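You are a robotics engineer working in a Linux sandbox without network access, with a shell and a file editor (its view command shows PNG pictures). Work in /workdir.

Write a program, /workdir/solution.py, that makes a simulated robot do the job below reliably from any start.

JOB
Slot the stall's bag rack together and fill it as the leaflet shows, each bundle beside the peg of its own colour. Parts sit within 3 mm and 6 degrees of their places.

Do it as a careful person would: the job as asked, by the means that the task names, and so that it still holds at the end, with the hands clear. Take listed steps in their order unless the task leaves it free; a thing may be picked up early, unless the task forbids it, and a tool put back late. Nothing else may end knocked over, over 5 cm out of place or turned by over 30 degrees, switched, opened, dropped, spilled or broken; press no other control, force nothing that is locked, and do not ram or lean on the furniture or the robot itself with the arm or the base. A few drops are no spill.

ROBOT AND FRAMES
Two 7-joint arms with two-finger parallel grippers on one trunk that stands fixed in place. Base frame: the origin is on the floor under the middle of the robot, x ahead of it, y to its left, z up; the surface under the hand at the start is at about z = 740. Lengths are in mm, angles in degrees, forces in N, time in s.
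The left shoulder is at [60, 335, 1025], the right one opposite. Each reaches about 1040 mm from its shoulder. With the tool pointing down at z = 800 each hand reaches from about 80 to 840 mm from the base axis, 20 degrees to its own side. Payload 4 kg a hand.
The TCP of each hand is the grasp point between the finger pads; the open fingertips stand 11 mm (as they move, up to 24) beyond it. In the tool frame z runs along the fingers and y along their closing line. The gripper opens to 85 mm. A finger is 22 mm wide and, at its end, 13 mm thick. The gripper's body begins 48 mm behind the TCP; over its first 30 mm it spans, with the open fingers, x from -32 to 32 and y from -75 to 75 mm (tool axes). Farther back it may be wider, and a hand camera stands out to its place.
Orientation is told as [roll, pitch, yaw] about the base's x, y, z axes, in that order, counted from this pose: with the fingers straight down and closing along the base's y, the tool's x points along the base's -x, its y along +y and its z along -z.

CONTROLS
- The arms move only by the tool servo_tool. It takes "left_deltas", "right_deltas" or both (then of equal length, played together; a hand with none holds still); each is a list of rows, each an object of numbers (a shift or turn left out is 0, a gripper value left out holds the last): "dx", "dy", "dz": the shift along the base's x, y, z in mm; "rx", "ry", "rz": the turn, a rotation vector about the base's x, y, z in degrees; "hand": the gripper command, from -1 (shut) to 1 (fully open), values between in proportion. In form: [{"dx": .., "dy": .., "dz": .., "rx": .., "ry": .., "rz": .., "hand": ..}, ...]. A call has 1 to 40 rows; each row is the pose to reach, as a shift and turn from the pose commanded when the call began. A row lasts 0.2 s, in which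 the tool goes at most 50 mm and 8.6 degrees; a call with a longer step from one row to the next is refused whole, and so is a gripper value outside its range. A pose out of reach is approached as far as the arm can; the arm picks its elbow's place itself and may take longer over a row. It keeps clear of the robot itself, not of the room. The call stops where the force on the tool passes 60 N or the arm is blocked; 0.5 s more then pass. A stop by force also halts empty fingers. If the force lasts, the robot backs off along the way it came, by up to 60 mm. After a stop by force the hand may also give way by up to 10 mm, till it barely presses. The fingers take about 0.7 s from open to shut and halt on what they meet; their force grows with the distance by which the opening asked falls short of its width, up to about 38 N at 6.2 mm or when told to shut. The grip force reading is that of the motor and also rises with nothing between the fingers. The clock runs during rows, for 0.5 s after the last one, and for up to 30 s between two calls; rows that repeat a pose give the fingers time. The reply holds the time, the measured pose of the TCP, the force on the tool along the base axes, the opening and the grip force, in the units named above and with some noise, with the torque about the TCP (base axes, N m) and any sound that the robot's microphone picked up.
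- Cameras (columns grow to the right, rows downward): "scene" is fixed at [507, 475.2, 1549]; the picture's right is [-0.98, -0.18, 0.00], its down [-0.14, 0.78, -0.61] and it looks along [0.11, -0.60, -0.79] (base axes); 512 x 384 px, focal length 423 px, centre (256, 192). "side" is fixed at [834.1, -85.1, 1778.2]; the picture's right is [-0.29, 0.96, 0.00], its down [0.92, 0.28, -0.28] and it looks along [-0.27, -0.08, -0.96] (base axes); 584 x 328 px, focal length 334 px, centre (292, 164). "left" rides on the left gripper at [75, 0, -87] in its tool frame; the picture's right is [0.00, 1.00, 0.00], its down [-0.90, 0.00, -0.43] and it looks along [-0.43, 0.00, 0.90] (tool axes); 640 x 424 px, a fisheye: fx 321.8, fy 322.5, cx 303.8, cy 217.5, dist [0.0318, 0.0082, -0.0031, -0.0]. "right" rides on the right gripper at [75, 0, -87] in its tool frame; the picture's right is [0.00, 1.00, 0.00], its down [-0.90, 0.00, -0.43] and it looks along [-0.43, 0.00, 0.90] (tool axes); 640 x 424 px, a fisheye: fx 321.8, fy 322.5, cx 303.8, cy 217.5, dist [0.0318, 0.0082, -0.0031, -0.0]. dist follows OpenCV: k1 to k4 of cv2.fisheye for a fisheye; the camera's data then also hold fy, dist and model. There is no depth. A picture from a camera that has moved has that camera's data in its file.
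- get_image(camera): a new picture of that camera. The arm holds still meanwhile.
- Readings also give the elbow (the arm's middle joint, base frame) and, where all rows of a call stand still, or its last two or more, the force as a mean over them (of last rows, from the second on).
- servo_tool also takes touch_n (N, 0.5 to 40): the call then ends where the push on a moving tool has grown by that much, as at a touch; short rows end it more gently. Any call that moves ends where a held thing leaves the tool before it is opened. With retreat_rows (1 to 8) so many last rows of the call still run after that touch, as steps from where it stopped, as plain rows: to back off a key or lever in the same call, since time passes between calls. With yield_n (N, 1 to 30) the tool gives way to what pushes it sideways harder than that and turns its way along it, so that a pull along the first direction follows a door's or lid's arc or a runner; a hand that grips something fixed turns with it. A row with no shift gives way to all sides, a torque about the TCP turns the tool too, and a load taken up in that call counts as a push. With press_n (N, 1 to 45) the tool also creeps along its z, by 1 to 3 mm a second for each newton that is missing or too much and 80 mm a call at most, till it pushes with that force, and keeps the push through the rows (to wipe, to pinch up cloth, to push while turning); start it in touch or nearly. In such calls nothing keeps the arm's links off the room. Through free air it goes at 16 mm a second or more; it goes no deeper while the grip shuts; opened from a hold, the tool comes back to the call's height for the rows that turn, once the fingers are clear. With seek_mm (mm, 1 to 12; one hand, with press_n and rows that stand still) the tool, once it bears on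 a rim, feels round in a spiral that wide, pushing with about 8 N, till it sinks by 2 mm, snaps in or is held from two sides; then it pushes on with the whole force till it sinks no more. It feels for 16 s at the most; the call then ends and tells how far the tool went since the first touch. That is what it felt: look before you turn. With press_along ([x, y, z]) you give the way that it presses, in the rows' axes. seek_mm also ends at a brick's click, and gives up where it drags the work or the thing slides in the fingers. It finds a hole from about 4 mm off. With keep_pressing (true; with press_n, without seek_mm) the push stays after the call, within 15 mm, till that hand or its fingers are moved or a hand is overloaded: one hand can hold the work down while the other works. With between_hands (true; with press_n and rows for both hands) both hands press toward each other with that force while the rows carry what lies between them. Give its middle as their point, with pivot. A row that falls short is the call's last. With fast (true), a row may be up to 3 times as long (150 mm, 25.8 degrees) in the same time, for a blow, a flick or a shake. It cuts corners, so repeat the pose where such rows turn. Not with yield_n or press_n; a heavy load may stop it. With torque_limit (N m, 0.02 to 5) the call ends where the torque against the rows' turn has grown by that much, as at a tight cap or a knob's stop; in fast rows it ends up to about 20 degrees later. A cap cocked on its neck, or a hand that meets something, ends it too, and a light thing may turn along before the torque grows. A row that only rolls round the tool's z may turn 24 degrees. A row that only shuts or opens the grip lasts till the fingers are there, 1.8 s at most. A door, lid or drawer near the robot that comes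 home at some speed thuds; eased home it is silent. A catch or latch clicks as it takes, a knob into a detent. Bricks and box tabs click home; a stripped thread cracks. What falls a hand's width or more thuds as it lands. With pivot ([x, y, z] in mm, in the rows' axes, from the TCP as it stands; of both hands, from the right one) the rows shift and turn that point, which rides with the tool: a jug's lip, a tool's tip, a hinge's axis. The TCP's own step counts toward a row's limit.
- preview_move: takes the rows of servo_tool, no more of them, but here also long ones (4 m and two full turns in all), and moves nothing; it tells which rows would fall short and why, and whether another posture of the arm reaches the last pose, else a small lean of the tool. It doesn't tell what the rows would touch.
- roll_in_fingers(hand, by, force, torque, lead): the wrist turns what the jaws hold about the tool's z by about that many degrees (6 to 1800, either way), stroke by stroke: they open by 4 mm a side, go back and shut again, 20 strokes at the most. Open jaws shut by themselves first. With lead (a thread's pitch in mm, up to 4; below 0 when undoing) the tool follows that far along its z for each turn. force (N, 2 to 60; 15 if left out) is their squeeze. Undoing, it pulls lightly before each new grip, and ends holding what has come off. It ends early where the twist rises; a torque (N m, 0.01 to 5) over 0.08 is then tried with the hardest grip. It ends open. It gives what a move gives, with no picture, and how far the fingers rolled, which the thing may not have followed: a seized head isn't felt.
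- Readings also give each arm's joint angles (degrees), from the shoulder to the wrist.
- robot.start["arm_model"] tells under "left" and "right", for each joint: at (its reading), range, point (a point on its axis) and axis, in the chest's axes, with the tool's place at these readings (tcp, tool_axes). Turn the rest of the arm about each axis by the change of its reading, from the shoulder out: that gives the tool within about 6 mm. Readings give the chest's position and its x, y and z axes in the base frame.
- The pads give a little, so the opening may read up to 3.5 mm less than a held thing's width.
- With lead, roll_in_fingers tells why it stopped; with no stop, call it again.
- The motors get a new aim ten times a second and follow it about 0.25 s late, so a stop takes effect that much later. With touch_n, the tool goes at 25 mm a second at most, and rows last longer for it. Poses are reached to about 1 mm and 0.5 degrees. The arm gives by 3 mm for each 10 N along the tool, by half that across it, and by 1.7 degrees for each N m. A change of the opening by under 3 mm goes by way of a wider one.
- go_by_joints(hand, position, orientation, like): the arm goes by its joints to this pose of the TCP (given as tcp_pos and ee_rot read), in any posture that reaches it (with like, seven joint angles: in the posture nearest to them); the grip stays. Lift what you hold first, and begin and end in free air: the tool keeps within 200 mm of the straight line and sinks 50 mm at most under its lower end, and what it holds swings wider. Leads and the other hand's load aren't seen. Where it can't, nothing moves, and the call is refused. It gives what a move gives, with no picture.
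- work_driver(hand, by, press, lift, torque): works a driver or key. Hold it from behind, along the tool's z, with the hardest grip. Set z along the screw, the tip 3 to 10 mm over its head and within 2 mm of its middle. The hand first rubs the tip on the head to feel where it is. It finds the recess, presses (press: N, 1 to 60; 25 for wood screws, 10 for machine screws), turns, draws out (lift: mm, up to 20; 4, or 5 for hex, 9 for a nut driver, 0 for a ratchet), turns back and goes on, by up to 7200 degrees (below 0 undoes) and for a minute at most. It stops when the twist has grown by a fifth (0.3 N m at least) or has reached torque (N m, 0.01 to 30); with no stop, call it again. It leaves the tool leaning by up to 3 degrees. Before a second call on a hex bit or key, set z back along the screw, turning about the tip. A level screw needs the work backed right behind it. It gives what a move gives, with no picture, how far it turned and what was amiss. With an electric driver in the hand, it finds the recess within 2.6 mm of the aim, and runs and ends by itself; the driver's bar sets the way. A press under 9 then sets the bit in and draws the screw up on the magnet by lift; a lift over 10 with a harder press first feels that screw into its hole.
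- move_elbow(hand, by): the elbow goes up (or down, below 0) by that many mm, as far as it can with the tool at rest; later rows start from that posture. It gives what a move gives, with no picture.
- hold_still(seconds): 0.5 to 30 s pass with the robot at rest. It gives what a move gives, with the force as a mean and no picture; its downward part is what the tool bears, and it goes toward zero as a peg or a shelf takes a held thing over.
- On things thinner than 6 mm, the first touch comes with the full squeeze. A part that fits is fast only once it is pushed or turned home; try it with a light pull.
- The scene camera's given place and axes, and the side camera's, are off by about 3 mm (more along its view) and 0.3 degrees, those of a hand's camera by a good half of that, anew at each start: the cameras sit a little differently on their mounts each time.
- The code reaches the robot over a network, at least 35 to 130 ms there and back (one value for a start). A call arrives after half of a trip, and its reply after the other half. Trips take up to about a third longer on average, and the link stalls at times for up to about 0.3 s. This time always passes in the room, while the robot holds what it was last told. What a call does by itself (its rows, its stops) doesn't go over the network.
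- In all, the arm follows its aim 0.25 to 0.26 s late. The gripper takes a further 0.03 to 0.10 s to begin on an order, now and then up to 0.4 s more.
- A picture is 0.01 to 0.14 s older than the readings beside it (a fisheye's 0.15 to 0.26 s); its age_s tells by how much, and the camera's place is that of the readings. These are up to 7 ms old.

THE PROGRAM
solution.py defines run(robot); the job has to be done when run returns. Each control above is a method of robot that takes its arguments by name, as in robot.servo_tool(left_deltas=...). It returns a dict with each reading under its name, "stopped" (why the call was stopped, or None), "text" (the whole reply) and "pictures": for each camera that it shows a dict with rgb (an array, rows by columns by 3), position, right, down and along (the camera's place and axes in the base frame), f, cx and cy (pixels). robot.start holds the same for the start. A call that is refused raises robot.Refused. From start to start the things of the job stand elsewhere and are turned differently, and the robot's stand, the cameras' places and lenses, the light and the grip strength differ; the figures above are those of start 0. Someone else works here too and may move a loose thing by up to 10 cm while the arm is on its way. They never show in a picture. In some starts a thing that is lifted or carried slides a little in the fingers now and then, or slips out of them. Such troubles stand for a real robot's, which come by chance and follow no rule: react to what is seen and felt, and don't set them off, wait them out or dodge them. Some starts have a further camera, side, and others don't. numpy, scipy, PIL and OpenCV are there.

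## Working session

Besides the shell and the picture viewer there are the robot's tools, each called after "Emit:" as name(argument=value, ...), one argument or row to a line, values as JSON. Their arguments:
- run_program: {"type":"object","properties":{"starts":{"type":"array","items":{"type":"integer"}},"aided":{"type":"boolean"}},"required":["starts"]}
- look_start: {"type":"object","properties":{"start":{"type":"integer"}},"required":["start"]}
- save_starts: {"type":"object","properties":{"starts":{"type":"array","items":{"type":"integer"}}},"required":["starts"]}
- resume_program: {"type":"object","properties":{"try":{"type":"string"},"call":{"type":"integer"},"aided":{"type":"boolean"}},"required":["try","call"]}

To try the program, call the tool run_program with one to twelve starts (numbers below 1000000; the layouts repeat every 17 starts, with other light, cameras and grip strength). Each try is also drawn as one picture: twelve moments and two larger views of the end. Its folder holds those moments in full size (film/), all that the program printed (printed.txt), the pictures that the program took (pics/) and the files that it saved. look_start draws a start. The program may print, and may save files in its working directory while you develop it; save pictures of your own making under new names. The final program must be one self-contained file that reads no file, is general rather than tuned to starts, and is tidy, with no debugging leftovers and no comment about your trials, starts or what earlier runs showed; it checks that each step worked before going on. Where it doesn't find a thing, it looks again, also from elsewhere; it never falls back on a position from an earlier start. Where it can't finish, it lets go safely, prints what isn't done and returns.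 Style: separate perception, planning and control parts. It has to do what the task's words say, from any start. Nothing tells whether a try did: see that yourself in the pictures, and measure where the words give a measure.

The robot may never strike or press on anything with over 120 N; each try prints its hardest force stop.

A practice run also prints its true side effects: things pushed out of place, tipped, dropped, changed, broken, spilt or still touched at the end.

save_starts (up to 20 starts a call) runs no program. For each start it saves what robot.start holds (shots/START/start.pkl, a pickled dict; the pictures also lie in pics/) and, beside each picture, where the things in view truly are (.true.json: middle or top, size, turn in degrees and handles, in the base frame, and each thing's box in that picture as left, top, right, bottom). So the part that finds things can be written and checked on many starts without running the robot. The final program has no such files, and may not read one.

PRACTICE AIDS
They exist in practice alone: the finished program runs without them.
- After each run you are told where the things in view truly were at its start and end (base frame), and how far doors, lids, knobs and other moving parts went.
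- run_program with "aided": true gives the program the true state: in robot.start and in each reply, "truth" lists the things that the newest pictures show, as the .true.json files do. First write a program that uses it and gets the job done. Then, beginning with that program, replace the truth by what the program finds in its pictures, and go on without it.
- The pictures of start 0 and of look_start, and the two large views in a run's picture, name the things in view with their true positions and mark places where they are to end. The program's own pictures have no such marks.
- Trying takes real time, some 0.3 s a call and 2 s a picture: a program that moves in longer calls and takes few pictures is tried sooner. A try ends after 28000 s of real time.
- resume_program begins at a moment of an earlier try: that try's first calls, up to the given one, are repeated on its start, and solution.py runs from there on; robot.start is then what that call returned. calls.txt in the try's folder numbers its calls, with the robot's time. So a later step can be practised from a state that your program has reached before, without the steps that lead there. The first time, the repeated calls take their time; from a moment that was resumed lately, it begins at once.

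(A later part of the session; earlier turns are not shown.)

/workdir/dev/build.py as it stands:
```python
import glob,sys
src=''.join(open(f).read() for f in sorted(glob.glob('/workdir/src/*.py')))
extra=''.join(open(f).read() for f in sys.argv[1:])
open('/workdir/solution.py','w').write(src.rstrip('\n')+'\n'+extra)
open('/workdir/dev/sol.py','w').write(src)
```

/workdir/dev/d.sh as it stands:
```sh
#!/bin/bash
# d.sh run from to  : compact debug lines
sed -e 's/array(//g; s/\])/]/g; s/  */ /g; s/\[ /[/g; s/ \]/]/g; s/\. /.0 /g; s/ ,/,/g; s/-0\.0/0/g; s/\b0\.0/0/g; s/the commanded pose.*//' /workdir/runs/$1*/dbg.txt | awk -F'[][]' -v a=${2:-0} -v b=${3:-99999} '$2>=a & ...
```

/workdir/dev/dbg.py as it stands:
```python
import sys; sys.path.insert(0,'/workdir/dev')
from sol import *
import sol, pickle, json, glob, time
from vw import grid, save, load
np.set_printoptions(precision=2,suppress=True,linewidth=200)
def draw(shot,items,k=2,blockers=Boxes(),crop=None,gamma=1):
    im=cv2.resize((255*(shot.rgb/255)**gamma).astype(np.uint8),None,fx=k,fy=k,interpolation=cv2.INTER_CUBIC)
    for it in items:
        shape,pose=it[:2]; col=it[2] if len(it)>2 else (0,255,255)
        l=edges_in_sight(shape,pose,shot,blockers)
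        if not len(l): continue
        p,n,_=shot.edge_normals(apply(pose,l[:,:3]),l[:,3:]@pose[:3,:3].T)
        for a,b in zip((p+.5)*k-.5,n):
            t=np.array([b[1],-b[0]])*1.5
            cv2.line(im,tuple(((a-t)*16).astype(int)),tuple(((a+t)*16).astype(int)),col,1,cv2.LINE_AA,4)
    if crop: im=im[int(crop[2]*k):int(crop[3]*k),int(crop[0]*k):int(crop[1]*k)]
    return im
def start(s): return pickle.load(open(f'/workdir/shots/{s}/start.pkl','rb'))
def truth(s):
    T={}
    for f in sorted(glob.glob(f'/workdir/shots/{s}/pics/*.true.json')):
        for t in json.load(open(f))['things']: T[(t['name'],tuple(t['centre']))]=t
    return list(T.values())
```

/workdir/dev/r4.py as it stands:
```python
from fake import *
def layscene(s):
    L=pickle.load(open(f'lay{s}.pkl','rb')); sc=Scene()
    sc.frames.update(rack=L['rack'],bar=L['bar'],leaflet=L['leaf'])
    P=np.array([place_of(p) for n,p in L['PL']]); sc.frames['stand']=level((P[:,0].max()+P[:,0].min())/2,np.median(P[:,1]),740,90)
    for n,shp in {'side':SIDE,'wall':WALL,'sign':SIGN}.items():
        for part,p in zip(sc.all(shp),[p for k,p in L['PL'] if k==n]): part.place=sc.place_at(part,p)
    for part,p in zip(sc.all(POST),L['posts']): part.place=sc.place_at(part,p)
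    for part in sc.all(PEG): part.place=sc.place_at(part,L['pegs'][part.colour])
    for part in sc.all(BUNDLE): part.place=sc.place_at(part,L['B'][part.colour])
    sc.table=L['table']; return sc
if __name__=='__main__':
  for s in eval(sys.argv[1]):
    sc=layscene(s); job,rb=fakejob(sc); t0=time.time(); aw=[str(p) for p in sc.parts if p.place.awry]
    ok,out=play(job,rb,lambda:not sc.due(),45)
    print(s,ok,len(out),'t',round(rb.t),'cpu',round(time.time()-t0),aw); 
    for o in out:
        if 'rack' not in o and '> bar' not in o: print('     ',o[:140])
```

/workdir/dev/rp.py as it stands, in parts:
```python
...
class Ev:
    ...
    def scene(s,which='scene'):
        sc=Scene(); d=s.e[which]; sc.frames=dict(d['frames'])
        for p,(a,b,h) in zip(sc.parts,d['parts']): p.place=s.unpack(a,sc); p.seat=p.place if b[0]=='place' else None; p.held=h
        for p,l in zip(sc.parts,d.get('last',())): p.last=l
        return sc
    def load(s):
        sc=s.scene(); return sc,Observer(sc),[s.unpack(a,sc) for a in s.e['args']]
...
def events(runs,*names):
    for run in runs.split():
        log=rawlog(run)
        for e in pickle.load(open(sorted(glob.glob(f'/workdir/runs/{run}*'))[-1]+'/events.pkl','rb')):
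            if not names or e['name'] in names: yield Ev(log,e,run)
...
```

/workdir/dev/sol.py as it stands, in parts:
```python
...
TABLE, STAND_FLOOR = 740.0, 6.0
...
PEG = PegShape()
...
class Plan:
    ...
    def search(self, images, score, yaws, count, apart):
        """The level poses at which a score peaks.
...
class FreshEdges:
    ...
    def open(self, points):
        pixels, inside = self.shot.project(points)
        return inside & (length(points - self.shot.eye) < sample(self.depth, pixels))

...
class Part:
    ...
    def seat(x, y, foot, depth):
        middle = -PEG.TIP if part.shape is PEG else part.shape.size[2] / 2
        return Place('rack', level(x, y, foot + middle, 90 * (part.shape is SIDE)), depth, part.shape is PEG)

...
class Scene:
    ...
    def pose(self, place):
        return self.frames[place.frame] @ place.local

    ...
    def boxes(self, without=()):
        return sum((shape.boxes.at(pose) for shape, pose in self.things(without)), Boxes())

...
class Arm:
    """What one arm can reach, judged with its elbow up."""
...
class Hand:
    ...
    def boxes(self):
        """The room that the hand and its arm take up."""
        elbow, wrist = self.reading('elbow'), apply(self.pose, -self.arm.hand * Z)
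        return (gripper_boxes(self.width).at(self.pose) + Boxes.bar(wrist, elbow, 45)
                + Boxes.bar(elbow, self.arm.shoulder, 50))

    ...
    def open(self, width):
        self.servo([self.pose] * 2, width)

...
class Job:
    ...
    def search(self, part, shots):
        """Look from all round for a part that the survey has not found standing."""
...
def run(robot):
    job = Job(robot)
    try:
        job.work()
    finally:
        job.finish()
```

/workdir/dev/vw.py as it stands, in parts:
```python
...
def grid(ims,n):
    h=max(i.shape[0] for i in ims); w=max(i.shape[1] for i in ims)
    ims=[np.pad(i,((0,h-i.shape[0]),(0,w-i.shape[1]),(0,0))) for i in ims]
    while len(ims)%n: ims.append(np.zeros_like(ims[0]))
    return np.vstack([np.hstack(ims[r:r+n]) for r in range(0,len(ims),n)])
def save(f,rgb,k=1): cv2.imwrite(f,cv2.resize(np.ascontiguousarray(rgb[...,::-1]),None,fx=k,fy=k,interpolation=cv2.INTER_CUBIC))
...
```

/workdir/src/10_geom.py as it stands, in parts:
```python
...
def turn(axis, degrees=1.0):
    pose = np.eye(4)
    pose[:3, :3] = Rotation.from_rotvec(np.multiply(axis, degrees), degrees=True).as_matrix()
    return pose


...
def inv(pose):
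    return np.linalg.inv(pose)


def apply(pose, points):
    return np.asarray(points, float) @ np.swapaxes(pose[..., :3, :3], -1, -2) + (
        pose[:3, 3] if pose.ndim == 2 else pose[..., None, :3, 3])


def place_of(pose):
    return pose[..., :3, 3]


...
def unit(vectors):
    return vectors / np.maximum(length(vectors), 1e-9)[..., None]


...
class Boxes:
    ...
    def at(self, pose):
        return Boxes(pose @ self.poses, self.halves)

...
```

```bash
cd /workdir/dev; W=190 ./d.sh 017_start64 | grep -v "register\|change\|in hand\|home\|short\|width\|confirm" | tail -42; echo;  W=190 ./d.sh 017_start66 | grep -v "register\|change\|in hand\|home\|short\|width\|confirm" | tail -42
```

```text
[645] fallen (523, 0.89, [513, 134, 774], 88) (519, 0.89, [513, 134, 774], 88) (515, 0.88, [513, 134, 774], 88) (194, 0.66, [513, 134, 774], 93)
[645] FOUND sign ([513., 134., 774.], [0.13, 0.99, 04], 'table', True, 69)
[645] MOVE sign left pick None pad [38.0 -7.0 -0.] [0 -1.0 -0.] 8 t 1353.7
[650] sounded [0.2 -0.5 6.8 0 -0.1 0.] 4.4
[658] examine sign 4 (0.56, 154, [-1.2, -1.7, 1.8, -2.6, 1.4, -0.]) (0.31, 168, [-0.8, 1.7, -4.9, -0.2, -0.5, -1.7])
[658] MOVE sign right pick offer ('rack', [0, 132.0, 123.0], 0) pad [-20.0 0 9.] [0.2 0 -1.] 27 t 1399.8
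[666] taken 4.5 [-2.4 1.8 0.2 -0.1 0 0.1] [1.0 -2.1 0.3]
[686] verify sign 0.96 196 [-0.3 0.8 -0.1 0.6 -0.1 0.1]
[686] MOVE red bundle right pick ('rack', [0, 72.0, 52.0], np.float64(24.0)) pad [0 0 38.] [0 0 -1.] 22 t 1450.3
[709] verify red bundle 0.49 170 [-1.9 -0.2 -0.4 -0.1 0.3 0.]
[709] MOVE green bundle right pick ('rack', [0, 24.0, 52.0], np.float64(33.0)) pad [20.0 0 32.] [0 0 -1.] 20 t 1491.7
[717] DROPPED green bundle row 4
[717] Setback: the green bundle slipped out
[739] missing [] ['table', 'rack', 'leaflet', 'bar', 'stand']
[739] MOVE green bundle right pick ('rack', [0, 24.0, 52.0], np.float64(33.0)) pad [0 0 32.] [0 0 -1.] 23 t 1544.4
[761] verify green bundle 0.89 166 [-1.4 -0.6 0.3 0.1 0.3 0.9]
[761] MOVE purple bundle right pick ('rack', [0, -24.0, 52.0], np.float64(33.0)) pad [0 0 32.] [0 0 -1.] 19 t 1586.9
[785] Setback: the purple bundle is not where it was put
[808] missing ['purple bundle'] ['table', 'rack', 'leaflet', 'bar', 'stand']
[808] fallen (56, 0.88, [579, -73, 824], 7) (54, 0.87, [579, -73, 824], 173) (7, 0.44, [593, -73, 822], 16) (6, 0.43, [593, -73, 822], 163)
[821] fallen (205, 0.89, [579, -72, 824], 7) (202, 0.89, [579, -72, 824], 173) (33, 0.54, [584, -72, 824], 7) (28, 0.54, [584, -72, 824], 173)
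[821] FOUND purple bundle ([579., -72., 824.], [-0.12, 0, 0.99], 'table', True, 64)
[821] MOVE purple bundle left pick None pad [-33.0 0 42.] [0.4 -0.3 -0.8] 24 t 1707.2
[826] sounded [0.1 1.3 9.0 -0.2 -0.1 0.1] 6.2
[833] examine purple bundle 9 (0.81, 196, [-3.8, -17.4, -6.8, -19.7, 3.7, -0.4]) (0.81, 196, [-3.9, 17.4, 6.8, -19.7, -3.8, 0.3])
[833] MOVE purple bundle left ('rack', [0, -24.0, 52.0], np.float64(21.0)) pad [-31.0 0 48.] [0.5 0 -0.9] 13 t 1752.1
[834] Setback: no clear way for the left hand
[837] examine purple bundle 0 (0.72, 186, [1.4, -1.0, -1.5, -0.4, -0.1, -0.5]) (0.75, 187, [1.3, 0.8, 1.7, -0.5, 0.2, 0.5])
[837] MOVE purple bundle left ('table', [480.0, 420.0, 792.0], 0) pad [-32.0 0 50.] [0.5 0 -0.9] 0 t 1760.5
[838] Setback: no clear way for the left hand
[841] examine purple bundle 4 (0.76, 187, [-2.2, -0.5, 2.0, 0.4, 0.1, -0.2]) (0.76, 187, [-2.2, 0.5, -2.0, 0.4, -0.1, 0.2])
[841] MOVE purple bundle left ('table', [480.0, 420.0, 792.0], 0) pad [-30.0 1.0 48.] [0.5 0 -0.9] 0 t 1768.1
[842] Setback: no clear way for the left hand
[845] examine purple bundle 0 (0.78, 187, [2.0, 0.2, -0.8, -0.3, -0.3, 0.]) (0.78, 188, [2.0, -0.3, 0.9, -0.3, 0.3, -0.1])
[845] MOVE purple bundle left ('table', [770.0, 390.0, 792.0], 0) pad [-32.0 1.0 49.] [0.5 0 -0.9] 4 t 1775.7
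[846] Setback: no clear way for the left hand
[847] Setback: no clear way for the left hand
[848] Setback: no clear way for the left hand
[849] Setback: no clear way for the left hand
[850] Setback: no clear way for the left hand
[852] Not done; not in the rack: purple bundle, orange bundle.
[852] real 1944 cpu 275 calls 853

[510] MOVE sign left pick None pad [76.0 -7.0 0.] [0 -1.0 0.] 12 t 1037.8
[516] sounded [0.3 -0.3 6.7 0.3 -0.1 -0.] 4.4
[522] examine sign 0 (0.77, 48, [-1.5, 0.5, 1.2, 3.3, -0.2, 0.]) (0.43, 44, [-2.8, 0.2, -0.1, -1.4, -0.4, 1.1])
[522] MOVE sign right pick offer ('rack', [0, 132.0, 123.0], 0) pad [-19.0 0 9.] [0.6 0 -0.8] 32 t 1077.0
[532] taken 4.5 [0 1.8 1.3 0.4 0.1 -0.3] [0 0.2 -0.2]
[551] verify sign 0.83 199 [1.2 -0.3 1.2 -0.9 -0.4 0.2]
[551] MOVE red bundle right pick ('rack', [0, 72.0, 52.0], np.float64(27.0)) pad [-21.0 0 38.] [0.2 0 -1.] 28 t 1132.6
[574] verify red bundle 0.72 173 [-2.7 -0.1 -0.1 0.8 0.1 0.1]
[574] MOVE green bundle right pick None pad [0 0 32.] [0 -0.2 -1.] 12 t 1175.6
[579] sounded [-0.6 0 8.6 0 0.1 0.1] 6.2
[586] examine green bundle 1 (0.84, 165, [-0.7, -6.5, 0.8, -11.9, 0.2, 0.]) (0.82, 165, [-0.7, 6.5, -0.8, -11.9, -0.2, -0.1])
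[586] MOVE green bundle right ('rack', [0, 24.0, 52.0], np.float64(36.0)) pad [1.0 0 31.] [0 0 -1.] 23 t 1204.7
[604] verify green bundle 0.81 178 [0.2 -0.8 0.1 -0.5 -0.1 -0.5]
[604] MOVE purple bundle right pick ('rack', [0, -24.0, 52.0], np.float64(33.0)) pad [0 0 32.] [0 0 -1.] 20 t 1238.8
[606] Setback: the purple bundle is not where it was
[630] missing [] ['table', 'rack', 'leaflet', 'bar', 'stand']
[630] MOVE purple bundle right pick ('rack', [0, -24.0, 52.0], np.float64(33.0)) pad [-40.0 0 32.] [0 0 -1.] 22 t 1286.5
[639] DROPPED purple bundle row 14
[639] Setback: the purple bundle slipped out
[651] servo right [-1.0 2.0 -4.8 -0.2 -0.1 -0.1] [-0.7 -0.2 0.4] 
[662] missing ['purple bundle'] ['table', 'rack', 'leaflet', 'bar', 'stand']
[662] fallen (51, 0.7, [596, 22, 839], 21) (49, 0.69, [596, 22, 839], 159) (8, 0.48, [667, 22, 871], 86) (8, 0.44, [584, 22, 841], 153)
[675] fallen (229, 0.84, [600, 22, 838], 160) (227, 0.83, [600, 22, 838], 20) (226, 0.83, [600, 22, 838], 20) (222, 0.83, [600, 22, 838], 160)
[675] FOUND purple bundle ([600., 22., 838.], [0.34, 0, 0.94], 'table', True, 63)
[675] MOVE purple bundle left pick None pad [51.0 0 32.] [0 0 -1.] 8 t 1379.7
[681] sounded [0.1 0.4 4.5 -0.1 0.1 -0.1] 3.0
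[689] examine purple bundle 0 (0.75, 170, [-2.2, 0.7, -1.1, 0.6, 0.8, -0.1]) (0.76, 170, [-2.3, -0.7, 1.1, 0.6, -0.8, 0.1])
[689] MOVE purple bundle left ('table', [620.0, 470.0, 792.0], 0) pad [52.0 0 32.] [0 0 -1.] 0 t 1428.6
[706] verify purple bundle 0.78 178 [1.7 0.8 -1.0 0.5 -0.2 -0.1]
[706] MOVE purple bundle left pick ('rack', [0, -24.0, 52.0], np.float64(33.0)) pad [0 0 32.] [0 0 -1.] 19 t 1454.9
[715] DROPPED purple bundle row 9
[715] Setback: the purple bundle slipped out
[737] missing ['purple bundle'] ['table', 'rack', 'leaflet', 'bar', 'stand']
[737] fallen (113, 0.87, [603, 451, 757], 91) (113, 0.87, [603, 451, 757], 89) (22, 0.58, [602, 451, 789], 54) (22, 0.57, [602, 451, 789], 126)
[749] fallen (426, 0.87, [603, 452, 756], 90) (423, 0.87, [603, 452, 756], 90) (345, 0.81, [603, 452, 757], 88) (344, 0.81, [603, 452, 757], 92)
[749] FOUND purple bundle ([603., 452., 756.], [01, 1.0, 0.], 'table', True, 0)
[749] MOVE orange bundle right pick ('rack', [0, -72.0, 52.0], 0) pad [0 0 32.] [0 0 -1.] 0 t 1539.2
[774] verify orange bundle 0.74 149 [1.7 -0.1 -0.2 -0.2 -0.3 -0.1]
[774] NO RESCUE purple bundle
[777] Done: the rack is built and filled.
[777] CRASH Traceback (most recent call last):
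[777] real 1812 cpu 251 calls 778
```

```bash
cd /workdir/dev; cat rp.py | head -80; sed -n 165,291p ../src/35_find.py
```

```text
from dbg import *
def loadlog(run):
    f=sorted(glob.glob(f'/workdir/runs/{run}*/log.pkl'))[-1] if not run.startswith('/') else run
    log=pickle.load(open(f,'rb'))
    for _,_,rep in log:
        for p in (rep.get('pictures') or {}).values(): p['rgb']=cv2.imdecode(p['rgb'],1)
    return log
class End(Exception): pass
class Replay:
    class Refused(Exception): pass
    def __init__(s,log,stop=None,strict=True): s.log=log; s.start=log[0][2]; s.i=0; s.stop=stop or len(log)-1; s.strict=strict
    def __getattr__(s,name):
        def call(**kw):
            if s.i>=s.stop: raise End
            s.i+=1; n,k,rep=s.log[s.i]
            if n!=name or set(k)!=set(kw) or (name=='get_image' and k!=kw): raise End(f'diverged at {s.i}: {n} {list(k)} vs {name} {list(kw)}')
            return rep
        return call
def replay(run,stop=None,quiet=True):
    """job state just before call stop+1"""
    import builtins
    r=Replay(loadlog(run),stop); job=Job(r)
    sol.print=(lambda *a,**k:None) if quiet else (lambda *a,**k:builtins.print('[%d]'%r.i,*a))
    try: job.do()
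    except End as e:
        if e.args: print(e)
    except Setback as e: print('Setback',e)
    sol.print=builtins.print
    return job,r
def calls(run,stop=None):
    """replay and collect every match_part call: (index, part, pose, shots, slack, blockers, span, match, kind, truth)"""
    import builtins,inspect
    r=Replay(loadlog(run),stop); job=Job(r); out=[]; orig=Observer.match_part
    def mp(self,part,pose,shots,slack,blockers,span=0.0):
        m=orig(self,part,pose,shots,slack,blockers,span)
        tr=[t for k in (r.i-1,r.i) for t in (r.log[k][2].get('truth') or [])] if r.log[r.i-1][0]=='get_image' else r.log[r.i][2].get('truth')
        out.append(dict(i=r.i,part=copy.copy(part),pose=pose,shots=shots,slack=slack,blockers=blockers,span=span,match=m,kind=inspect.stack()[1].function,truth=tr,look=self.scene.lookalikes(part) if part.shape is PEG else None,hands={h.side:h.pose for h in (job.left,job.right)},rack=self.scene.frames['rack']))
        return m
    Observer.match_part=mp; sol.print=lambda *a,**k:None
    try: job.do()
    except (End,Setback) as e: print('end',r.i,e)
    Observer.match_part=orig; sol.print=builtins.print
    for c in out:
        c['shape']=c['part'].shape.name; c['colour']=c['part'].colour; del c['part']
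    return out
SHAPES={s.name:s for s in (SIDE,WALL,SIGN,POST,BUNDLE,PEG)}
def show(c,poses=None,half=110,k=2,gamma=.8):
    ims=[]; shp=SHAPES[c['shape']]
    poses=poses or [c['match'].pose if c['match'] else c['pose']]
    for sh in c['shots']:
        u,v=sh.project(place_of(poses[0]))[0]; H,W=sh.rgb.shape[:2]; u=np.clip(u,half,W-half); v=np.clip(v,half,H-half)
        im=draw(sh,[(shp,p,col) for p,col in zip(poses,((0,255,255),(255,0,255)))],k=k,blockers=c['blockers'],crop=(u-half,u+half,v-half,v+half),gamma=gamma)
        im=cv2.resize(im,(int(2*half*k),)*2); cv2.putText(im,f"{c['i']} {c['kind']}",(5,18),0,.6,(255,255,0),2); ims.append(im)
    return ims
NAMES={'side':'slotted side','wall':'cross wall','sign':'stall sign','post':'sign post','peg':'marker peg','bundle':'bag bundle'}
def dataset(*runs):
    for run in runs:
        for c in pickle.load(open(f'/tmp/set_{run}.pkl','rb')):
            c['run']=run; c['get']=lambda c=c:[Shot(s['pic'],s['boxes'],s['pose']) for s in c['shots']]
            ts=[t for t in c['truth'] or [] if NAMES[c['shape']] in t['name'] and (c['shape'] not in('peg','bundle') or c['colour'] in t['name'])]
            c['t']=min(ts,key=lambda t:length(t['centre']-place_of(c['pose'])),default=None)
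            yield c
def terr(c,pose):
    t=c['t']
    if t is None or pose is None: return None
    ctr=apply(pose,[0,0,-7]) if c['shape']=='peg' else place_of(pose)
    return np.r_[(ctr-t['centre'])@pose[:3,:3],angle(pose[:3,2],Z)-t['tilt']]
def fmt(v): return '-' if v is None else '['+' '.join('%.1f'%x for x in v)+']'
def pose_of(rep,s):
    roll,pitch,yaw=rep[f'{s}_ee_rot']; return shift(*rep[f'{s}_tcp_pos'])@turn(Z,yaw)@turn(Y,pitch)@turn(X,roll)@DOWN
def rawlog(run):
    f=open(sorted(glob.glob(f'/workdir/runs/{run}*/log.pkl'))[-1],'rb'); out=[pickle.load(f)]
    if isinstance(out[0],list): return out[0]
    try:
        while True: out.append(pickle.load(f))
    except Exception: return out
def pic(log,i):
    p=dict(list(log[i][2]['pictures'].values())[0]); p['rgb']=cv2.imdecode(p['rgb'],1); return p
def tr(log,i,name=''): return [t for t in log[i][2].get('truth') or [] if name in t['name']]
class Ev:
    return [match for match in matches if match.holds(0.4, 30)]


def table_map(shots, known):
    """Points of the table, each with its distance from the table's edge and from anything unknown."""
    def bare(shot):
        return ramp(length(shot.tones[..., :2]), 0.13, 0.09) * ramp(abs(shot.tones[..., 2] + 0.12), 0.45, 0.35)

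    plan = Plan(WORKSPACE, TABLE, 5.0)
    points = plan.points.reshape(-1, 3)
    taken = (known.distances(points + Z).min(1) < 12).reshape(plan.points.shape[:2])
    free = cv2.medianBlur(np.uint8((plan.blend(shots, bare, known) > 0.55) | taken), 5)
    return points, ndimage.distance_transform_edt(np.pad(free, 1))[1:-1, 1:-1].ravel() * plan.cell


def find_table_edge(table, shots, known):
    """The table's frame, from where its map begins and from the edge that the pictures show there."""
    points, room = table
    inner = points[room > 30]
    x, y = np.transpose([(inner[inner[:, 1] == y, 0].min() - 32, y) for y in np.unique(inner[:, 1])])
    guess = level(np.median(x), y.min() + 450, TABLE)
    guess = sweep(TOP, guess, shots, (21, 0, 0, 0, 0, 4), (1.5, 1, 1, 1, 1, 0.25), known)
    return best_of([fit(TOP, guess, shots, np.array([3, 0, 0, 0, 0, 0.3]), known)], 0.4, 60)


class PegView:
    """The rays that pass close by a place, each with the likelihood that it shows a peg's colour."""

    def __init__(self, colour, centre, shots, blockers, lookalikes):
        grid = np.stack(np.meshgrid(*[np.arange(-34, 35, 2.0)] * 2), -1).reshape(-1, 2)
        grid = grid[length(grid) < 33]
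        self.blockers, self.eyes, rows = blockers, [shot.eye for shot in shots], []
        for index, shot in enumerate(shots):
            points = apply(shift(*centre) @ turn(swing(Z, shot.eye - centre)), np.c_[grid, 0 * grid[:, 0]])
            points = points[shot.sees(points + 8 * unit(shot.eye - points), blockers.grown(1.0))]
            pixels = shot.project(points)[0]
            clear = sample(np.float32(shot.covered(lookalikes)), pixels) < 0.1
            rows.append(np.c_[points, unit(points - shot.eye), sample(shot.paint(colour), pixels),
                              np.full(len(points), index)][clear])
        rows = np.vstack(rows)
        self.points, self.rays, self.paint, self.shot = rows[:, :3], rows[:, 3:6], rows[:, 6], rows[:, 7].astype(int)

    def outline(self, middle, axis, radius, half):
        """The signed distance of each ray from the outline of a cylinder."""
        offset = self.points - middle
        cosine = self.rays @ axis
        sine = np.sqrt(np.maximum(1 - cosine ** 2, 1e-6))
        depth = np.sum(offset * self.rays, 1)
        along = (offset @ axis - depth * cosine) / sine
        across = np.sqrt(np.maximum(np.sum(offset ** 2, 1) - depth ** 2 - along ** 2, 1e-6))
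        beyond, short = abs(along) - half * sine, radius * abs(cosine) + 0.2
        u, v = np.maximum(beyond, 0) / short, across / radius
        k = np.hypot(u, v)
        return np.maximum((k - 1) * k / np.hypot(u / short, v / radius), beyond - short)

    def silhouette(self, pose, stems, blur):
        axis, middle = pose[:3, 2], place_of(pose)
        head = self.outline(middle, axis, PEG.RADIUS, PEG.HALF)
        stem = self.outline(middle + axis * (PEG.TIP - PEG.HALF) / 2, axis, PEG.STEM_RADIUS, (-PEG.TIP - PEG.HALF) / 2)
        return np.clip(0.5 - np.minimum(head, np.where(stems, stem, np.inf)) / blur, 0, 1)

    def fit(self, pose, slack, blurs=(7, 6, 5, 4, 2.5, 2.5)):
        """Match the peg's outline to its colour; slack is how far it may shift, and turn about its x and y."""
        prior, stiffness = pose, 1 / np.maximum(slack, 1e-3) ** 2

        def moved(five):
            return shift(*five[:3]) @ prior @ turn([*five[3:], 0])

        five, overlap = np.zeros(5), 0.0
        for blur in blurs:
            stem = apply(moved(five), [(0, 0, PEG.TIP + 6)])
            stems = np.array([not self.blockers.grown(-1.0).hide(eye, stem)[0] for eye in self.eyes])[self.shot]
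            drawn = self.silhouette(moved(five), stems, blur)
            rows = np.array([self.silhouette(moved(five + step), stems, blur) - drawn for step in 0.3 * np.eye(5)]) / 0.3
            five = five + np.linalg.solve(rows @ rows.T + np.diag(stiffness), rows @ (self.paint - drawn) - stiffness * five)
            overlap = 2 * drawn @ self.paint / (drawn @ drawn + self.paint @ self.paint + 1e-6)
        return Match(moved(five), float(overlap), int(drawn @ self.paint))


def peg_pose(middle, axis):
    """A peg's pose with its y level, so that fingers from above close along it."""
    heading = np.degrees(np.arctan2(axis[1], axis[0])) if abs(axis[2]) < 0.999 else 0.0
    return level(*middle, heading) @ turn(Y, angle(Z, axis))


def find_peg(colour, shots, area, blockers, lookalikes):
    """The best match for a peg in any pose, from the blobs of its colour that the pictures agree on."""
    heights = TABLE + np.arange(10, 100, 5.0)
    spots, layers = [], []
    for shot in shots:
        paint = shot.paint(colour) * ~shot.covered(lookalikes)
        scale = shot.focal[0] / (shot.eye[2] - TABLE)
        layers.append(cv2.GaussianBlur(paint, (0, 0), 4 * scale))
        _, _, stats, middles = cv2.connectedComponentsWithStats(np.uint8(layers[-1] > 0.45))
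        for ray in shot.rays(middles[1:][stats[1:, cv2.CC_STAT_AREA] > 30 * scale ** 2]):
            spots.extend(shot.eye + ray * ((heights - shot.eye[2]) / ray[2])[:, None])
    spots = np.array([spot for spot in spots if area[0] < spot[0] < area[1] and area[2] < spot[1] < area[3]])
    if not len(spots):
        return None
    votes = sum(shot.sees(spots, blockers) * (sample(layer, shot.project(spots)[0]) - 0.3)
                for shot, layer in zip(shots, layers))
    votes = votes - 0.004 * (spots[:, 2] - TABLE) - 10 * (blockers.distances(spots).min(1, initial=99) < 3)
    return resting_peg(colour, spots[np.argmax(votes)], shots, blockers, lookalikes)


def resting_peg(colour, spot, shots, blockers, lookalikes):
    """The pose of the peg near a spot: standing, lying or on its head if one of these fits, or else leaning."""
    view = PegView(colour, spot, shots, blockers, lookalikes)
    column = np.c_[np.tile(spot[:2], (130, 1)), TABLE + np.arange(130)]
    filled = blockers.grown(np.array([2, 2, 0])).distances(column).min(1, initial=9) < 0.5
    guesses = [(Z, TABLE - PEG.TIP)]
    for floor in [TABLE, *column[:-1, 2][filled[:-1] & ~filled[1:]]]:
        guesses += [(turn(Z, heading)[:3, 0], floor + PEG.RADIUS) for heading in range(0, 360, 45)]
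        guesses += [(-Z, floor + PEG.HALF)] + [(Z, floor + PEG.HALF), (Z, floor - PEG.TIP)] * int(floor > TABLE)
    ray = unit(sum(unit(eye - spot) for eye in view.eyes))
    matches = [view.fit(peg_pose(spot + ray * (z - spot[2]) / ray[2], axis), (8, 8, 0, 20 * (axis[2] == 0), 0))
               for axis, z in guesses]

    def merit(match):
        underside = place_of(match.pose) - 8 * Z
        return match.support - 0.05 * (match.pose[2, 2] < -0.5) - (blockers.distances(underside[None]).min() == 0)

    stable = max(matches, key=merit)
    leaning = max((view.fit(stable.pose @ turn(lean), (6, 6, 4, 20, 20)) for lean in (30 * X, -30 * X, 30 * Y, -30 * Y)),
                  key=lambda match: match.support)
    best = leaning if leaning.support > stable.support + 0.05 and 20 < angle(Z, leaning.pose[:3, 2]) < 160 else stable
    return Match(peg_pose(place_of(best.pose), best.pose[:3, 2]), best.support, best.count)
```

```bash
cd /workdir/dev; sed -n 80,140p rp.py; cat > e1.py <<'E'
from rp import *
import sys
def evs(run): return pickle.load(open(glob.glob(f'/workdir/runs/{run}*/events.pkl')[0],'rb'))
if __name__=='__main__':
    ev=evs(sys.argv[1]); k=int(sys.argv[2]); last=None
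    for e in ev:
        if int(sys.argv[3])<=e['i']<=int(sys.argv[4]) and 'after' in e:
            p=e['after']['parts'][k][0]
            s=None
            if p[0]=='place':
                d=p[1]; P=e['after']['frames'][d['frame']]@d['local']; s=(d['frame'],place_of(d['local']).round().tolist(),place_of(P).round().tolist(),P[:3,2].round(2).tolist(),round(d['depth']))
            if s!=last: print(e['i'],e['name'],s); last=s
E
OMP_NUM_THREADS=1 python3 e1.py 017_start59 10 20 400 | cut -c1-160 | tail -22; cat ../runs/017_start59/printed.txt | head -20
```

```text
class Ev:
    def __init__(s,log,e,run): s.log,s.e,s.i,s.name,s.run=log,e,e['i'],e['name'],run
    def unpack(s,v,scene):
        k=v[0]
        if k=='shot':
            p=dict(s.log[v[1][0]][2]['pictures'][v[1][1]]); p['rgb']=cv2.imdecode(p['rgb'],1)
            sh=Shot(p,Boxes(v[3],v[4]),v[2]); sh._i=v[1]; return sh
        if k=='part': return scene.parts[v[1]]
        if k=='boxes': return Boxes(v[1],v[2])
        if k=='place': return Place(**v[1])
        if k=='match': return Match(**v[1])
        if k=='shape': return SHAPES[v[1]]
        if k=='list': return [s.unpack(x,scene) for x in v[1]]
        return v[1]
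    def scene(s,which='scene'):
        sc=Scene(); d=s.e[which]; sc.frames=dict(d['frames'])
        for p,(a,b,h) in zip(sc.parts,d['parts']): p.place=s.unpack(a,sc); p.seat=p.place if b[0]=='place' else None; p.held=h
        for p,l in zip(sc.parts,d.get('last',())): p.last=l
        return sc
    def load(s):
        sc=s.scene(); return sc,Observer(sc),[s.unpack(a,sc) for a in s.e['args']]
    def part(s):
        return next((Scene().parts[a[1]] for a in s.e['args'] if a[0]=='part'),None)
    def truth(s,part,near):
        ts=[t for k in (s.i-1,s.i) for t in tr(s.log,k,NAMES[part.shape.name]) if part.shape not in (PEG,BUNDLE) or part.colour in t['name']]
        t=min(ts,key=lambda t:length(t['centre']-near),default=None)
        return t if t and length(t['centre']-near)<40 else None
def events(runs,*names):
    for run in runs.split():
        log=rawlog(run)
        for e in pickle.load(open(sorted(glob.glob(f'/workdir/runs/{run}*'))[-1]+'/events.pkl','rb')):
            if not names or e['name'] in names: yield Ev(log,e,run)
R10='010_start5 010_start0 010_start13 010_start2 010_start3 010_start12'
23 find_missing ('table', [409.0, -238.0, 764.0], [409.0, -238.0, 764.0], [0.0, 0.0, 1.0], 19)
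277 recheck None
277 find_missing ('table', [361.0, -229.0, 764.0], [361.0, -229.0, 764.0], [0.0, 0.0, 1.0], 0)
279 confirm ('table', [360.0, -226.0, 764.0], [360.0, -226.0, 764.0], [0.0, 0.0, 1.0], 0)
282 confirm ('table', [359.0, -225.0, 764.0], [359.0, -225.0, 764.0], [0.0, 0.0, 1.0], 0)
312 recheck ('table', [360.0, -230.0, 763.0], [360.0, -230.0, 763.0], [0.0, 0.0, 1.0], 0)
342 confirm ('table', [360.0, -237.0, 763.0], [360.0, -237.0, 763.0], [0.0, 0.0, 1.0], 19)
346 confirm ('table', [360.0, -228.0, 763.0], [360.0, -228.0, 763.0], [0.0, 0.0, 1.0], 0)
349 confirm ('table', [360.0, -234.0, 763.0], [360.0, -234.0, 763.0], [0.0, -0.0, 1.0], 0)
352 confirm ('table', [360.0, -235.0, 763.0], [360.0, -235.0, 763.0], [0.0, -0.0, 1.0], 0)
355 confirm ('table', [359.0, -228.0, 763.0], [359.0, -228.0, 763.0], [0.0, -0.0, 1.0], 0)
358 confirm ('table', [360.0, -236.0, 762.0], [360.0, -236.0, 762.0], [0.0, -0.0, 1.0], 0)
361 confirm ('table', [360.0, -229.0, 762.0], [360.0, -229.0, 762.0], [0.0, -0.0, 1.0], 0)
364 confirm ('table', [360.0, -236.0, 762.0], [360.0, -236.0, 762.0], [0.0, -0.0, 1.0], 0)
367 confirm ('table', [359.0, -232.0, 762.0], [359.0, -232.0, 762.0], [0.0, -0.0, 1.0], 0)
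370 confirm ('table', [359.0, -231.0, 762.0], [359.0, -231.0, 762.0], [0.0, -0.0, 1.0], 0)
379 register None
395 register ('rack', [122.0, -72.0, 10.0], [395.0, -195.0, 773.0], [0.0, 0.0, 1.0], 14)
PLAN 1 [('peg', 1, 0.4), ('peg', 3, 0.9), ('post', 1, 0.5), ('bundle', 0, 0.35), ('bundle', 2, 0.65)]
DROPPED purple peg row 16
LOST purple peg width 0.0 at [ 484. -236.  902.]
Setback: the purple peg slipped out
Setback: the orange peg could not be lifted
Setback: the orange peg has moved
Setback: the orange peg has moved
Setback: the orange peg has moved
Setback: the orange peg has moved
Setback: the orange peg has moved
Setback: the orange peg has moved
Setback: the orange peg has moved
NO RESCUE purple peg
DROPPED post row 5
LOST post width 0.0 at [ 598. -134.  967.]
Setback: the post slipped out
FOUND post (array([ 611., -202.,  832.]), array([-0.,  0.,  1.]), 'table', True, 0)
Setback: the sign does not go in
Setback: the sign does not go in
Setback: the sign does not go in
```

```bash
cd /workdir/runs; cat > /tmp/st.py <<'E'
import glob,re,collections
car=collections.Counter(); lost=[]
for f in sorted(glob.glob('*/dbg.txt')):
    L=open(f).read().split('\n'); mv=None; n=0
    for i,l in enumerate(L):
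        m=re.search(r'MOVE (?:(?:red|green|purple|orange) )?(\w+)',l)
        if m: mv=(m.group(1),l)
        if re.search(r'\]\s+width',l) and mv: car[mv[0]]+=1; n+=1
        if 'LOST' in l and 'DROPPED' not in L[i-1] and 'DROPPED' not in L[i-2]: lost.append((f[:-8],n,l[:70],mv and mv[1][mv[1].find('pad'):][:40]))
print(car)
for l in lost: print(*l)
E
python3 /tmp/st.py; grep -c SLID */dbg.txt | tr '\n' ' ' | sed 's/\/dbg.txt//g'
```

```text
Counter({'sign': 83, 'wall': 53, 'peg': 35, 'side': 33, 'bundle': 32, 'post': 23})
010_start13 0 [230] LOST green peg width 0.2 at [ 365. -166.  897.] 4
010_start2 0 [31] LOST side width 0.0 at [ 491. -201.  877.] 2
010_start3 0 [965] LOST sign width 0.0 at [596. 323. 878.] d
011_start31 0 [149] LOST purple peg width 0.3 at [463. -25. 821.] 4
015_start44 0 [591] LOST post width 0.0 at [ 669. -168.  895.] 8
016_start40 1 [35] LOST purple peg width 0.0 at [636. -67. 836.] pad [-2.  0. -5.] [ 1.  0. -0.] 10 t 45.
016_start40 2 [70] LOST side width 0.1 at [710. 176. 958.] pad [-0.  0. 22.] [-0.  0. -1.] 2 t 135.
016_start56 2 [55] LOST side width 0.3 at [549. 251. 845.] pad [-24.   0.  26.] [ 0.  0. -1.] 7 t 1
016_start56 4 [146] LOST side width 0.1 at [512. 184. 977.] pad [75. -0. 22.] [-0.4  0.  -0.9] 10 t 
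017_start60 25 [1300] LOST sign width 0.0 at [704. 209. 964.] pad [21.  0.  9.] [ 0.5  0.  -0.9] 13 t 
017_start60 29 [1783] LOST sign width 0.0 at [700. 233. 963.] pad [-19.   0.   9.] [ 0.6  0.  -0.8] 15
017_start60 38 [2566] LOST sign width 0.0 at [700. 272. 884.] pad [-41.   0.  20.] [ 0.4 -0.  -0.9] 0 
017_start60 47 [3228] LOST sign width 0.1 at [675.  50. 997.] pad [-22.   0.  22.] [-0.8  0.  -0.6] 19
017_start68 3 [79] LOST wall width 0.0 at [601.  54. 919.] pad [-22.   0.  21.] [ 0.  0. -1.] 9 t 1
017_start68 5 [150] LOST wall width 0.3 at [540. 101. 841.] pad [-22.   0.  24.] [ 0.  0. -1.] 9 t 3
017_start68 20 [1594] LOST post width 0.0 at [629. 325. 865.] pad [-0. -1. 42.] [-0.  -0.6 -0.8] 30 t 
008_start0:0 009_start0:0 009_start12:0 009_start5:0 010_start0:11 010_start12:17 010_start13:11 010_start2:2 010_start3:23 010_start5:13 011_start18:2 011_start19:0 011_start21:2 011_start23:0 011_start24:3 011_start25:0 011_start26:1 011_start27:5 011_start28:7 011_start31:5 011_start32:1 011_start33:3 015_start34:0 015_start36:0 015_start37:1 015_start38:9 015_start39:4 015_start44:7 015_start47:4 016_start40:0 016_start51:2 016_start53:9 016_start54:0 016_start56:1 017_start57:26 017_start59:27 017_start60:43 017_start64:1 017_start66:2 017_start68:44 
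```

```bash
cd /workdir/dev; cat w2.py; grep -H "NO RESCUE\|no way was found\|GIVEN UP" ../runs/01[0-7]*/dbg.txt | sed 's/..\/runs\///; s/\/dbg.txt//' | cut -c1-110; ls keep; cat r1.py | head -30
```

```text
from r4 import *
def topview(sc,k=0.42,extra=[]):
    im=np.full((int(800*k),int(1300*k),3),60,np.uint8); P=lambda p:np.c_[(560-p[:,1])*k,(980-p[:,0])*k].astype(np.int32)
    pts,room=sc.table
    for u,v in P(pts[room>0]): cv2.circle(im,(int(u),int(v)),1,(200,200,200),-1)
    cols={'teal':(0,140,140),'wood':(220,180,100),'red':(220,30,30),'green':(30,180,30),'purple':(150,50,200),'orange':(255,140,0)}
    items=[(s,sc.frames[n],(130,90,60)) for n,s in sc.FIXTURES.items() if n in sc.frames]+[(p.shape,sc.pose(p.place),cols[p.colour]) for p in sc.parts if p.place]+extra
    for s,pose,c in items:
        for b in s.boxes.at(pose).each():
            h=cv2.convexHull(P(b.corners())); cv2.fillPoly(im,[h],c); cv2.polylines(im,[h],True,(0,0,0),1)
    return im
if __name__=='__main__':
    ims=[]
    for s in (0,1,2,3,4,6,9,13,15):
        im=topview(layscene(s)); cv2.putText(im,str(s),(5,20),0,.7,(255,255,0),2); ims.append(im)
    save('../v/a.png',grid(ims,3))
010_start0:[532] Setback: no way was found to bring the orange bundle into the rack
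010_start13:[388] Setback: no way was found to bring the post into the rack
010_start2:[238] Setback: no way was found to bring the side into the rack
010_start3:[989] Setback: no way was found to bring the sign into the rack
015_start34:[174] GIVEN UP wall
015_start34:[219] GIVEN UP wall
015_start36:[68] GIVEN UP side
015_start36:[80] Setback: no way was found to bring the side into the rack
015_start36:[115] GIVEN UP side
015_start36:[161] GIVEN UP wall
015_start37:[116] GIVEN UP wall
015_start38:[212] GIVEN UP purple peg
015_start38:[212] GIVEN UP orange bundle
015_start38:[668] GIVEN UP red bundle
015_start39:[399] GIVEN UP sign
015_start39:[508] GIVEN UP green bundle
015_start39:[554] GIVEN UP purple bundle
015_start39:[597] GIVEN UP orange bundle
015_start44:[446] GIVEN UP wall
015_start44:[625] GIVEN UP post
015_start44:[725] GIVEN UP post
015_start44:[768] GIVEN UP sign
015_start47:[300] GIVEN UP post
016_start51:[127] NO RESCUE side
016_start53:[508] NO RESCUE wall
017_start57:[412] NO RESCUE purple peg
017_start57:[1384] GIVEN UP sign
017_start59:[395] NO RESCUE purple peg
017_start59:[3317] GIVEN UP sign
017_start60:[303] GIVEN UP green peg
017_start60:[338] NO RESCUE orange peg
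017_start64:[436] NO RESCUE purple peg
017_start66:[362] NO RESCUE purple peg
017_start66:[774] NO RESCUE purple bundle
017_start68:[479] NO RESCUE purple peg
017_start68:[479] NO RESCUE green peg
017_start68:[1630] NO RESCUE post
017_start68:[1630] NO RESCUE post
017_start68:[1674] NO RESCUE sign
017_start68:[1840] NO RESCUE purple bundle
fall0.pkl
fall1.pkl
fall10.pkl
fall11.pkl
fall12.pkl
fall13.pkl
fall15.pkl
fall16.pkl
fall2.pkl
fall3.pkl
fall4.pkl
fall5.pkl
fall6.pkl
fall7.pkl
fall8.pkl
fall9.pkl
fall_0_1.pkl
fall_10_1.pkl
fall_11_1.pkl
fall_12_1.pkl
fall_13_1.pkl
fall_15_1.pkl
fall_16_1.pkl
fall_1_1.pkl
fall_1_2.pkl
fall_2_1.pkl
fall_3_1.pkl
fall_4_1.pkl
fall_5_1.pkl
fall_5_2.pkl
fall_6_1.pkl
fall_7_1.pkl
fall_8_1.pkl
fall_8_2.pkl
fall_9_1.pkl
from dbg import *
def fallscene(n):
    d=pickle.load(open(f'keep/fall{n}.pkl','rb')); sc=Scene(); sc.frames=d['frames']; sc.table=d['table']
    for p,(pl,seat) in zip(sc.parts,d['parts']):
        p.place=pl and Place(**pl); p.seat=p.place if seat else None
    am=eval(open('arm_model0.txt').read())
    return sc,[Arm(k,am[k],np.array([0,0,1025.])) for k in('left','right')]
def gd(g): return 'pad%s z%s y%s'%(apply(g,14*Z).round().astype(int),g[:3,2].round(1),g[:3,1].round(1))
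def md(sc,m):
    if m is None: return 'None'
    s='%s %s w%.0f c%.0f %s'%(m.part,m.arm.side,m.width,m.cost,gd(m.grasp))
    if m.pick and m.offer is None: s+=' lean %.0f o%.0f'%(angle((sc.frames[m.part.place.frame]@m.pick.local@m.grasp)[:3,2],-Z),m.pick.opening)
    if m.offer is not None: t=m.pick.local@m.grasp; s+=' OFFER %s z%s take z%s'%(place_of(m.offer).round(),m.offer[:3,2].round(1),t[:3,2].round(1))
    if m.target: s+=' -> '+m.target.frame+str(place_of(m.target.local).round())
    return s
if __name__=='__main__':
  for n in eval(sys.argv[1]):
    try: sc,arms=fallscene(n)
    except FileNotFoundError: continue
    pl=Planner(sc,arms)
    for p in sc.parts:
        if not p.place: p.place=p.seat=Place('table',shift(2000,2000+200*sc.parts.index(p),800))
    for p in sc.parts:
        if p.place.awry:
            t0=time.time(); ch=pl.chain(p,pl.stops_for(p)); t1=time.time()
            print(n,p,[md(sc,m) for m in ch or []],'t %.1f'%(t1-t0))
            if ch and ch[-1].part is p:
                m=ch[-1]; keep=p.place; p.place=None
                print('      ',md(sc,pl.onward(p,m.arm,m.grasp,m.width)),'t %.1f'%(time.time()-t1)); p.place=keep
```

```bash
cd /workdir/dev; python3 build.py >/dev/null; cat > nr.py <<'E'
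from r4 import *
from rp import Ev
from e1 import evs
CASES=[('016_start51',127,'side'),('016_start53',508,'wall'),('017_start57',412,'purple peg'),('017_start59',395,'purple peg'),('017_start60',338,'orange peg'),
('017_start64',436,'purple peg'),('017_start66',362,'purple peg'),('017_start68',479,'purple peg'),('017_start68',479,'green peg'),('017_start68',523,'post'),('017_start68',1630,'post'),('017_start68',1674,'sign'),('017_start66',774,'purple bundle'),('017_start68',1840,'purple bundle')]
def case(k):
    f=f'keep/nr{k}.pkl'; run,i,name=CASES[k]
    if not os.path.exists(f):
        e=[e for e in evs(run) if e['i']<=i and 'after' in e][-1]; pickle.dump(dict(i=i,name='',after=e['after']),open(f,'wb'))
    sc=Ev(None,pickle.load(open(f,'rb')),run).scene('after')
    sc.table=layscene(int(run[9:])%17).table
    for p in sc.parts:
        if p.seat and p.seat.frame!='rack': p.seat=None
    ps=[p for p in sc.parts if str(p)==name and p.place and p.last is not None and not p.seat]
    am=eval(open('arm_model0.txt').read())
    return sc,[Arm(s,am[s],np.array([0,0,1025.])) for s in('left','right')],ps[-1]
COL={'teal':(0,140,140),'wood':(220,180,100),'red':(220,30,30),'green':(30,180,30),'purple':(150,50,200),'orange':(255,140,0)}
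def render(sc,focus,az=200,el=50,k=0.9,size=(400,300),extra=[],mark=None):
    R=(turn(Z,az)@turn(Y,-el))[:3,:3]; W,H=size; u,v=np.meshgrid((np.arange(W)-W/2)/k,(np.arange(H)-H/2)/k)
    d=-R[:,0]; o=focus+2000*R[:,0]+u[...,None]*R[:,1]-v[...,None]*R[:,2]
    zb=(TABLE-o[...,2])/d[2]; im=np.full((H,W,3),190.)
    items=[(s.boxes.at(sc.frames[n]),(130,90,60)) for n,s in sc.FIXTURES.items() if n in sc.frames and n!='leaflet']+[(p.shape.boxes.at(sc.pose(p.place)),(255,255,0) if p is mark else COL[p.colour]) for p in sc.parts if p.place]+extra
    for bx,c in items:
        for P,h in zip(bx.poses,bx.halves):
            oo=(o-P[:3,3])@P[:3,:3]; dd=d@P[:3,:3]; dd=np.where(abs(dd)<1e-9,1e-9,dd)
            a,b=(-h-oo)/dd,(h-oo)/dd; lo=np.minimum(a,b); t=lo.max(-1); hit=(t<np.maximum(a,b).min(-1))&(t<zb)
            sh=.45+.55*abs(P[:3,:3].T@unit(np.array([.3,.5,.8])))[lo.argmax(-1)]
            im[hit]=np.array(c)*sh[hit][:,None]; zb=np.where(hit,t,zb)
    e=(abs(cv2.Laplacian(np.float32(zb),-1))>3); im[e]*=.5
    return np.uint8(im)
if __name__=='__main__':
    ims=[]
    for k in eval(sys.argv[1]):
        sc,arms,p=case(k); P=sc.pose(p.place); print(k,p,place_of(P).round(),P[:3,2].round(2),apply(inv(sc.frames['rack']),place_of(P)).round())
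        im=render(sc,place_of(P),k=1.8 if p.shape is PEG else .9,el=70 if p.shape is PEG else 45,mark=p); cv2.putText(im,str(k),(5,20),0,.7,(255,0,0),2); ims.append(im)
    save('../v/a.png',grid(ims,4))
E
OMP_NUM_THREADS=1 python3 nr.py "range(12)"
```

```text
Traceback (most recent call last):
  File "/workdir/dev/nr.py", line 34, in <module>
    sc,arms,p=case(k); P=sc.pose(p.place); print(k,p,place_of(P).round(),P[:3,2].round(2),apply(inv(sc.frames['rack']),place_of(P)).round())
              ~~~~^^^
  File "/workdir/dev/nr.py", line 8, in case
    if not os.path.exists(f):
           ^^
NameError: name 'os' is not defined. Did you forget to import 'os'?
```

View /workdir/v/a.png

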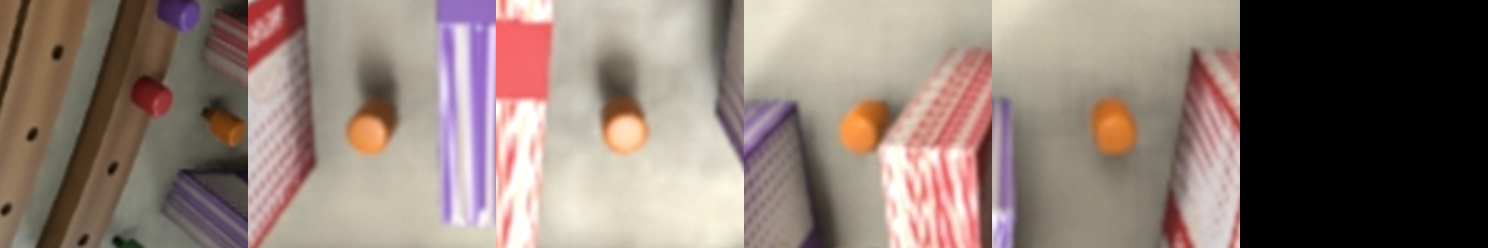

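```bash
cd /workdir/dev; sed -i '1i import os' nr.py; OMP_NUM_THREADS=1 python3 nr.py "range(12)"
```

```text
Traceback (most recent call last):
  File "/workdir/dev/nr.py", line 35, in <module>
    sc,arms,p=case(k); P=sc.pose(p.place); print(k,p,place_of(P).round(),P[:3,2].round(2),apply(inv(sc.frames['rack']),place_of(P)).round())
              ~~~~^^^
  File "/workdir/dev/nr.py", line 17, in case
    return sc,[Arm(s,am[s],np.array([0,0,1025.])) for s in('left','right')],ps[-1]
                                                                            ~~^^^^
IndexError: list index out of range
```

```bash
cd /workdir/dev; sed -i 's/and p.last is not None and not p.seat\]/and not p.seat and (p.last is not None or p.place.awry)]/' nr.py; OMP_NUM_THREADS=1 python3 nr.py "range(12)"
```

```text
0 side [689.  11. 764.] [0.97 0.24 0.03] [-135.  120.    1.]
1 wall [453.  17. 759.] [ 0.   -0.81  0.59] [-132.   -9.   -4.]
2 purple peg [ 632. -233.  750.] [ 0.  0. -1.] [160.  25. -12.]
3 purple peg [ 421. -225.  749.] [ 0.99 -0.12 -0.01] [152. -46. -14.]
4 orange peg [ 523. -177.  750.] [-0.95  0.33  0.  ] [157. -15. -13.]
5 purple peg [582.   4. 771.] [-1.   -0.01 -0.  ] [ 75. -27.  10.]
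6 purple peg [574. -95. 772.] [-0.36 -0.93 -0.  ] [118. -48.   9.]
7 purple peg [ 634. -395.  750.] [-0.02  1.    0.  ] [272.  69. -12.]
8 green peg [ 536. -290.  750.] [ 0. -0. -1.] [167. -29. -11.]
9 post [ 687. -128.  770.] [-0.17 -0.99 -0.  ] [  4. 122.   8.]
10 post [ 696. -103.  769.] [-0.08 -1.    0.  ] [-21. 130.   6.]
11 sign [ 743. -127.  754.] [-0.94  0.    0.35] [  4. 178.  -8.]
```

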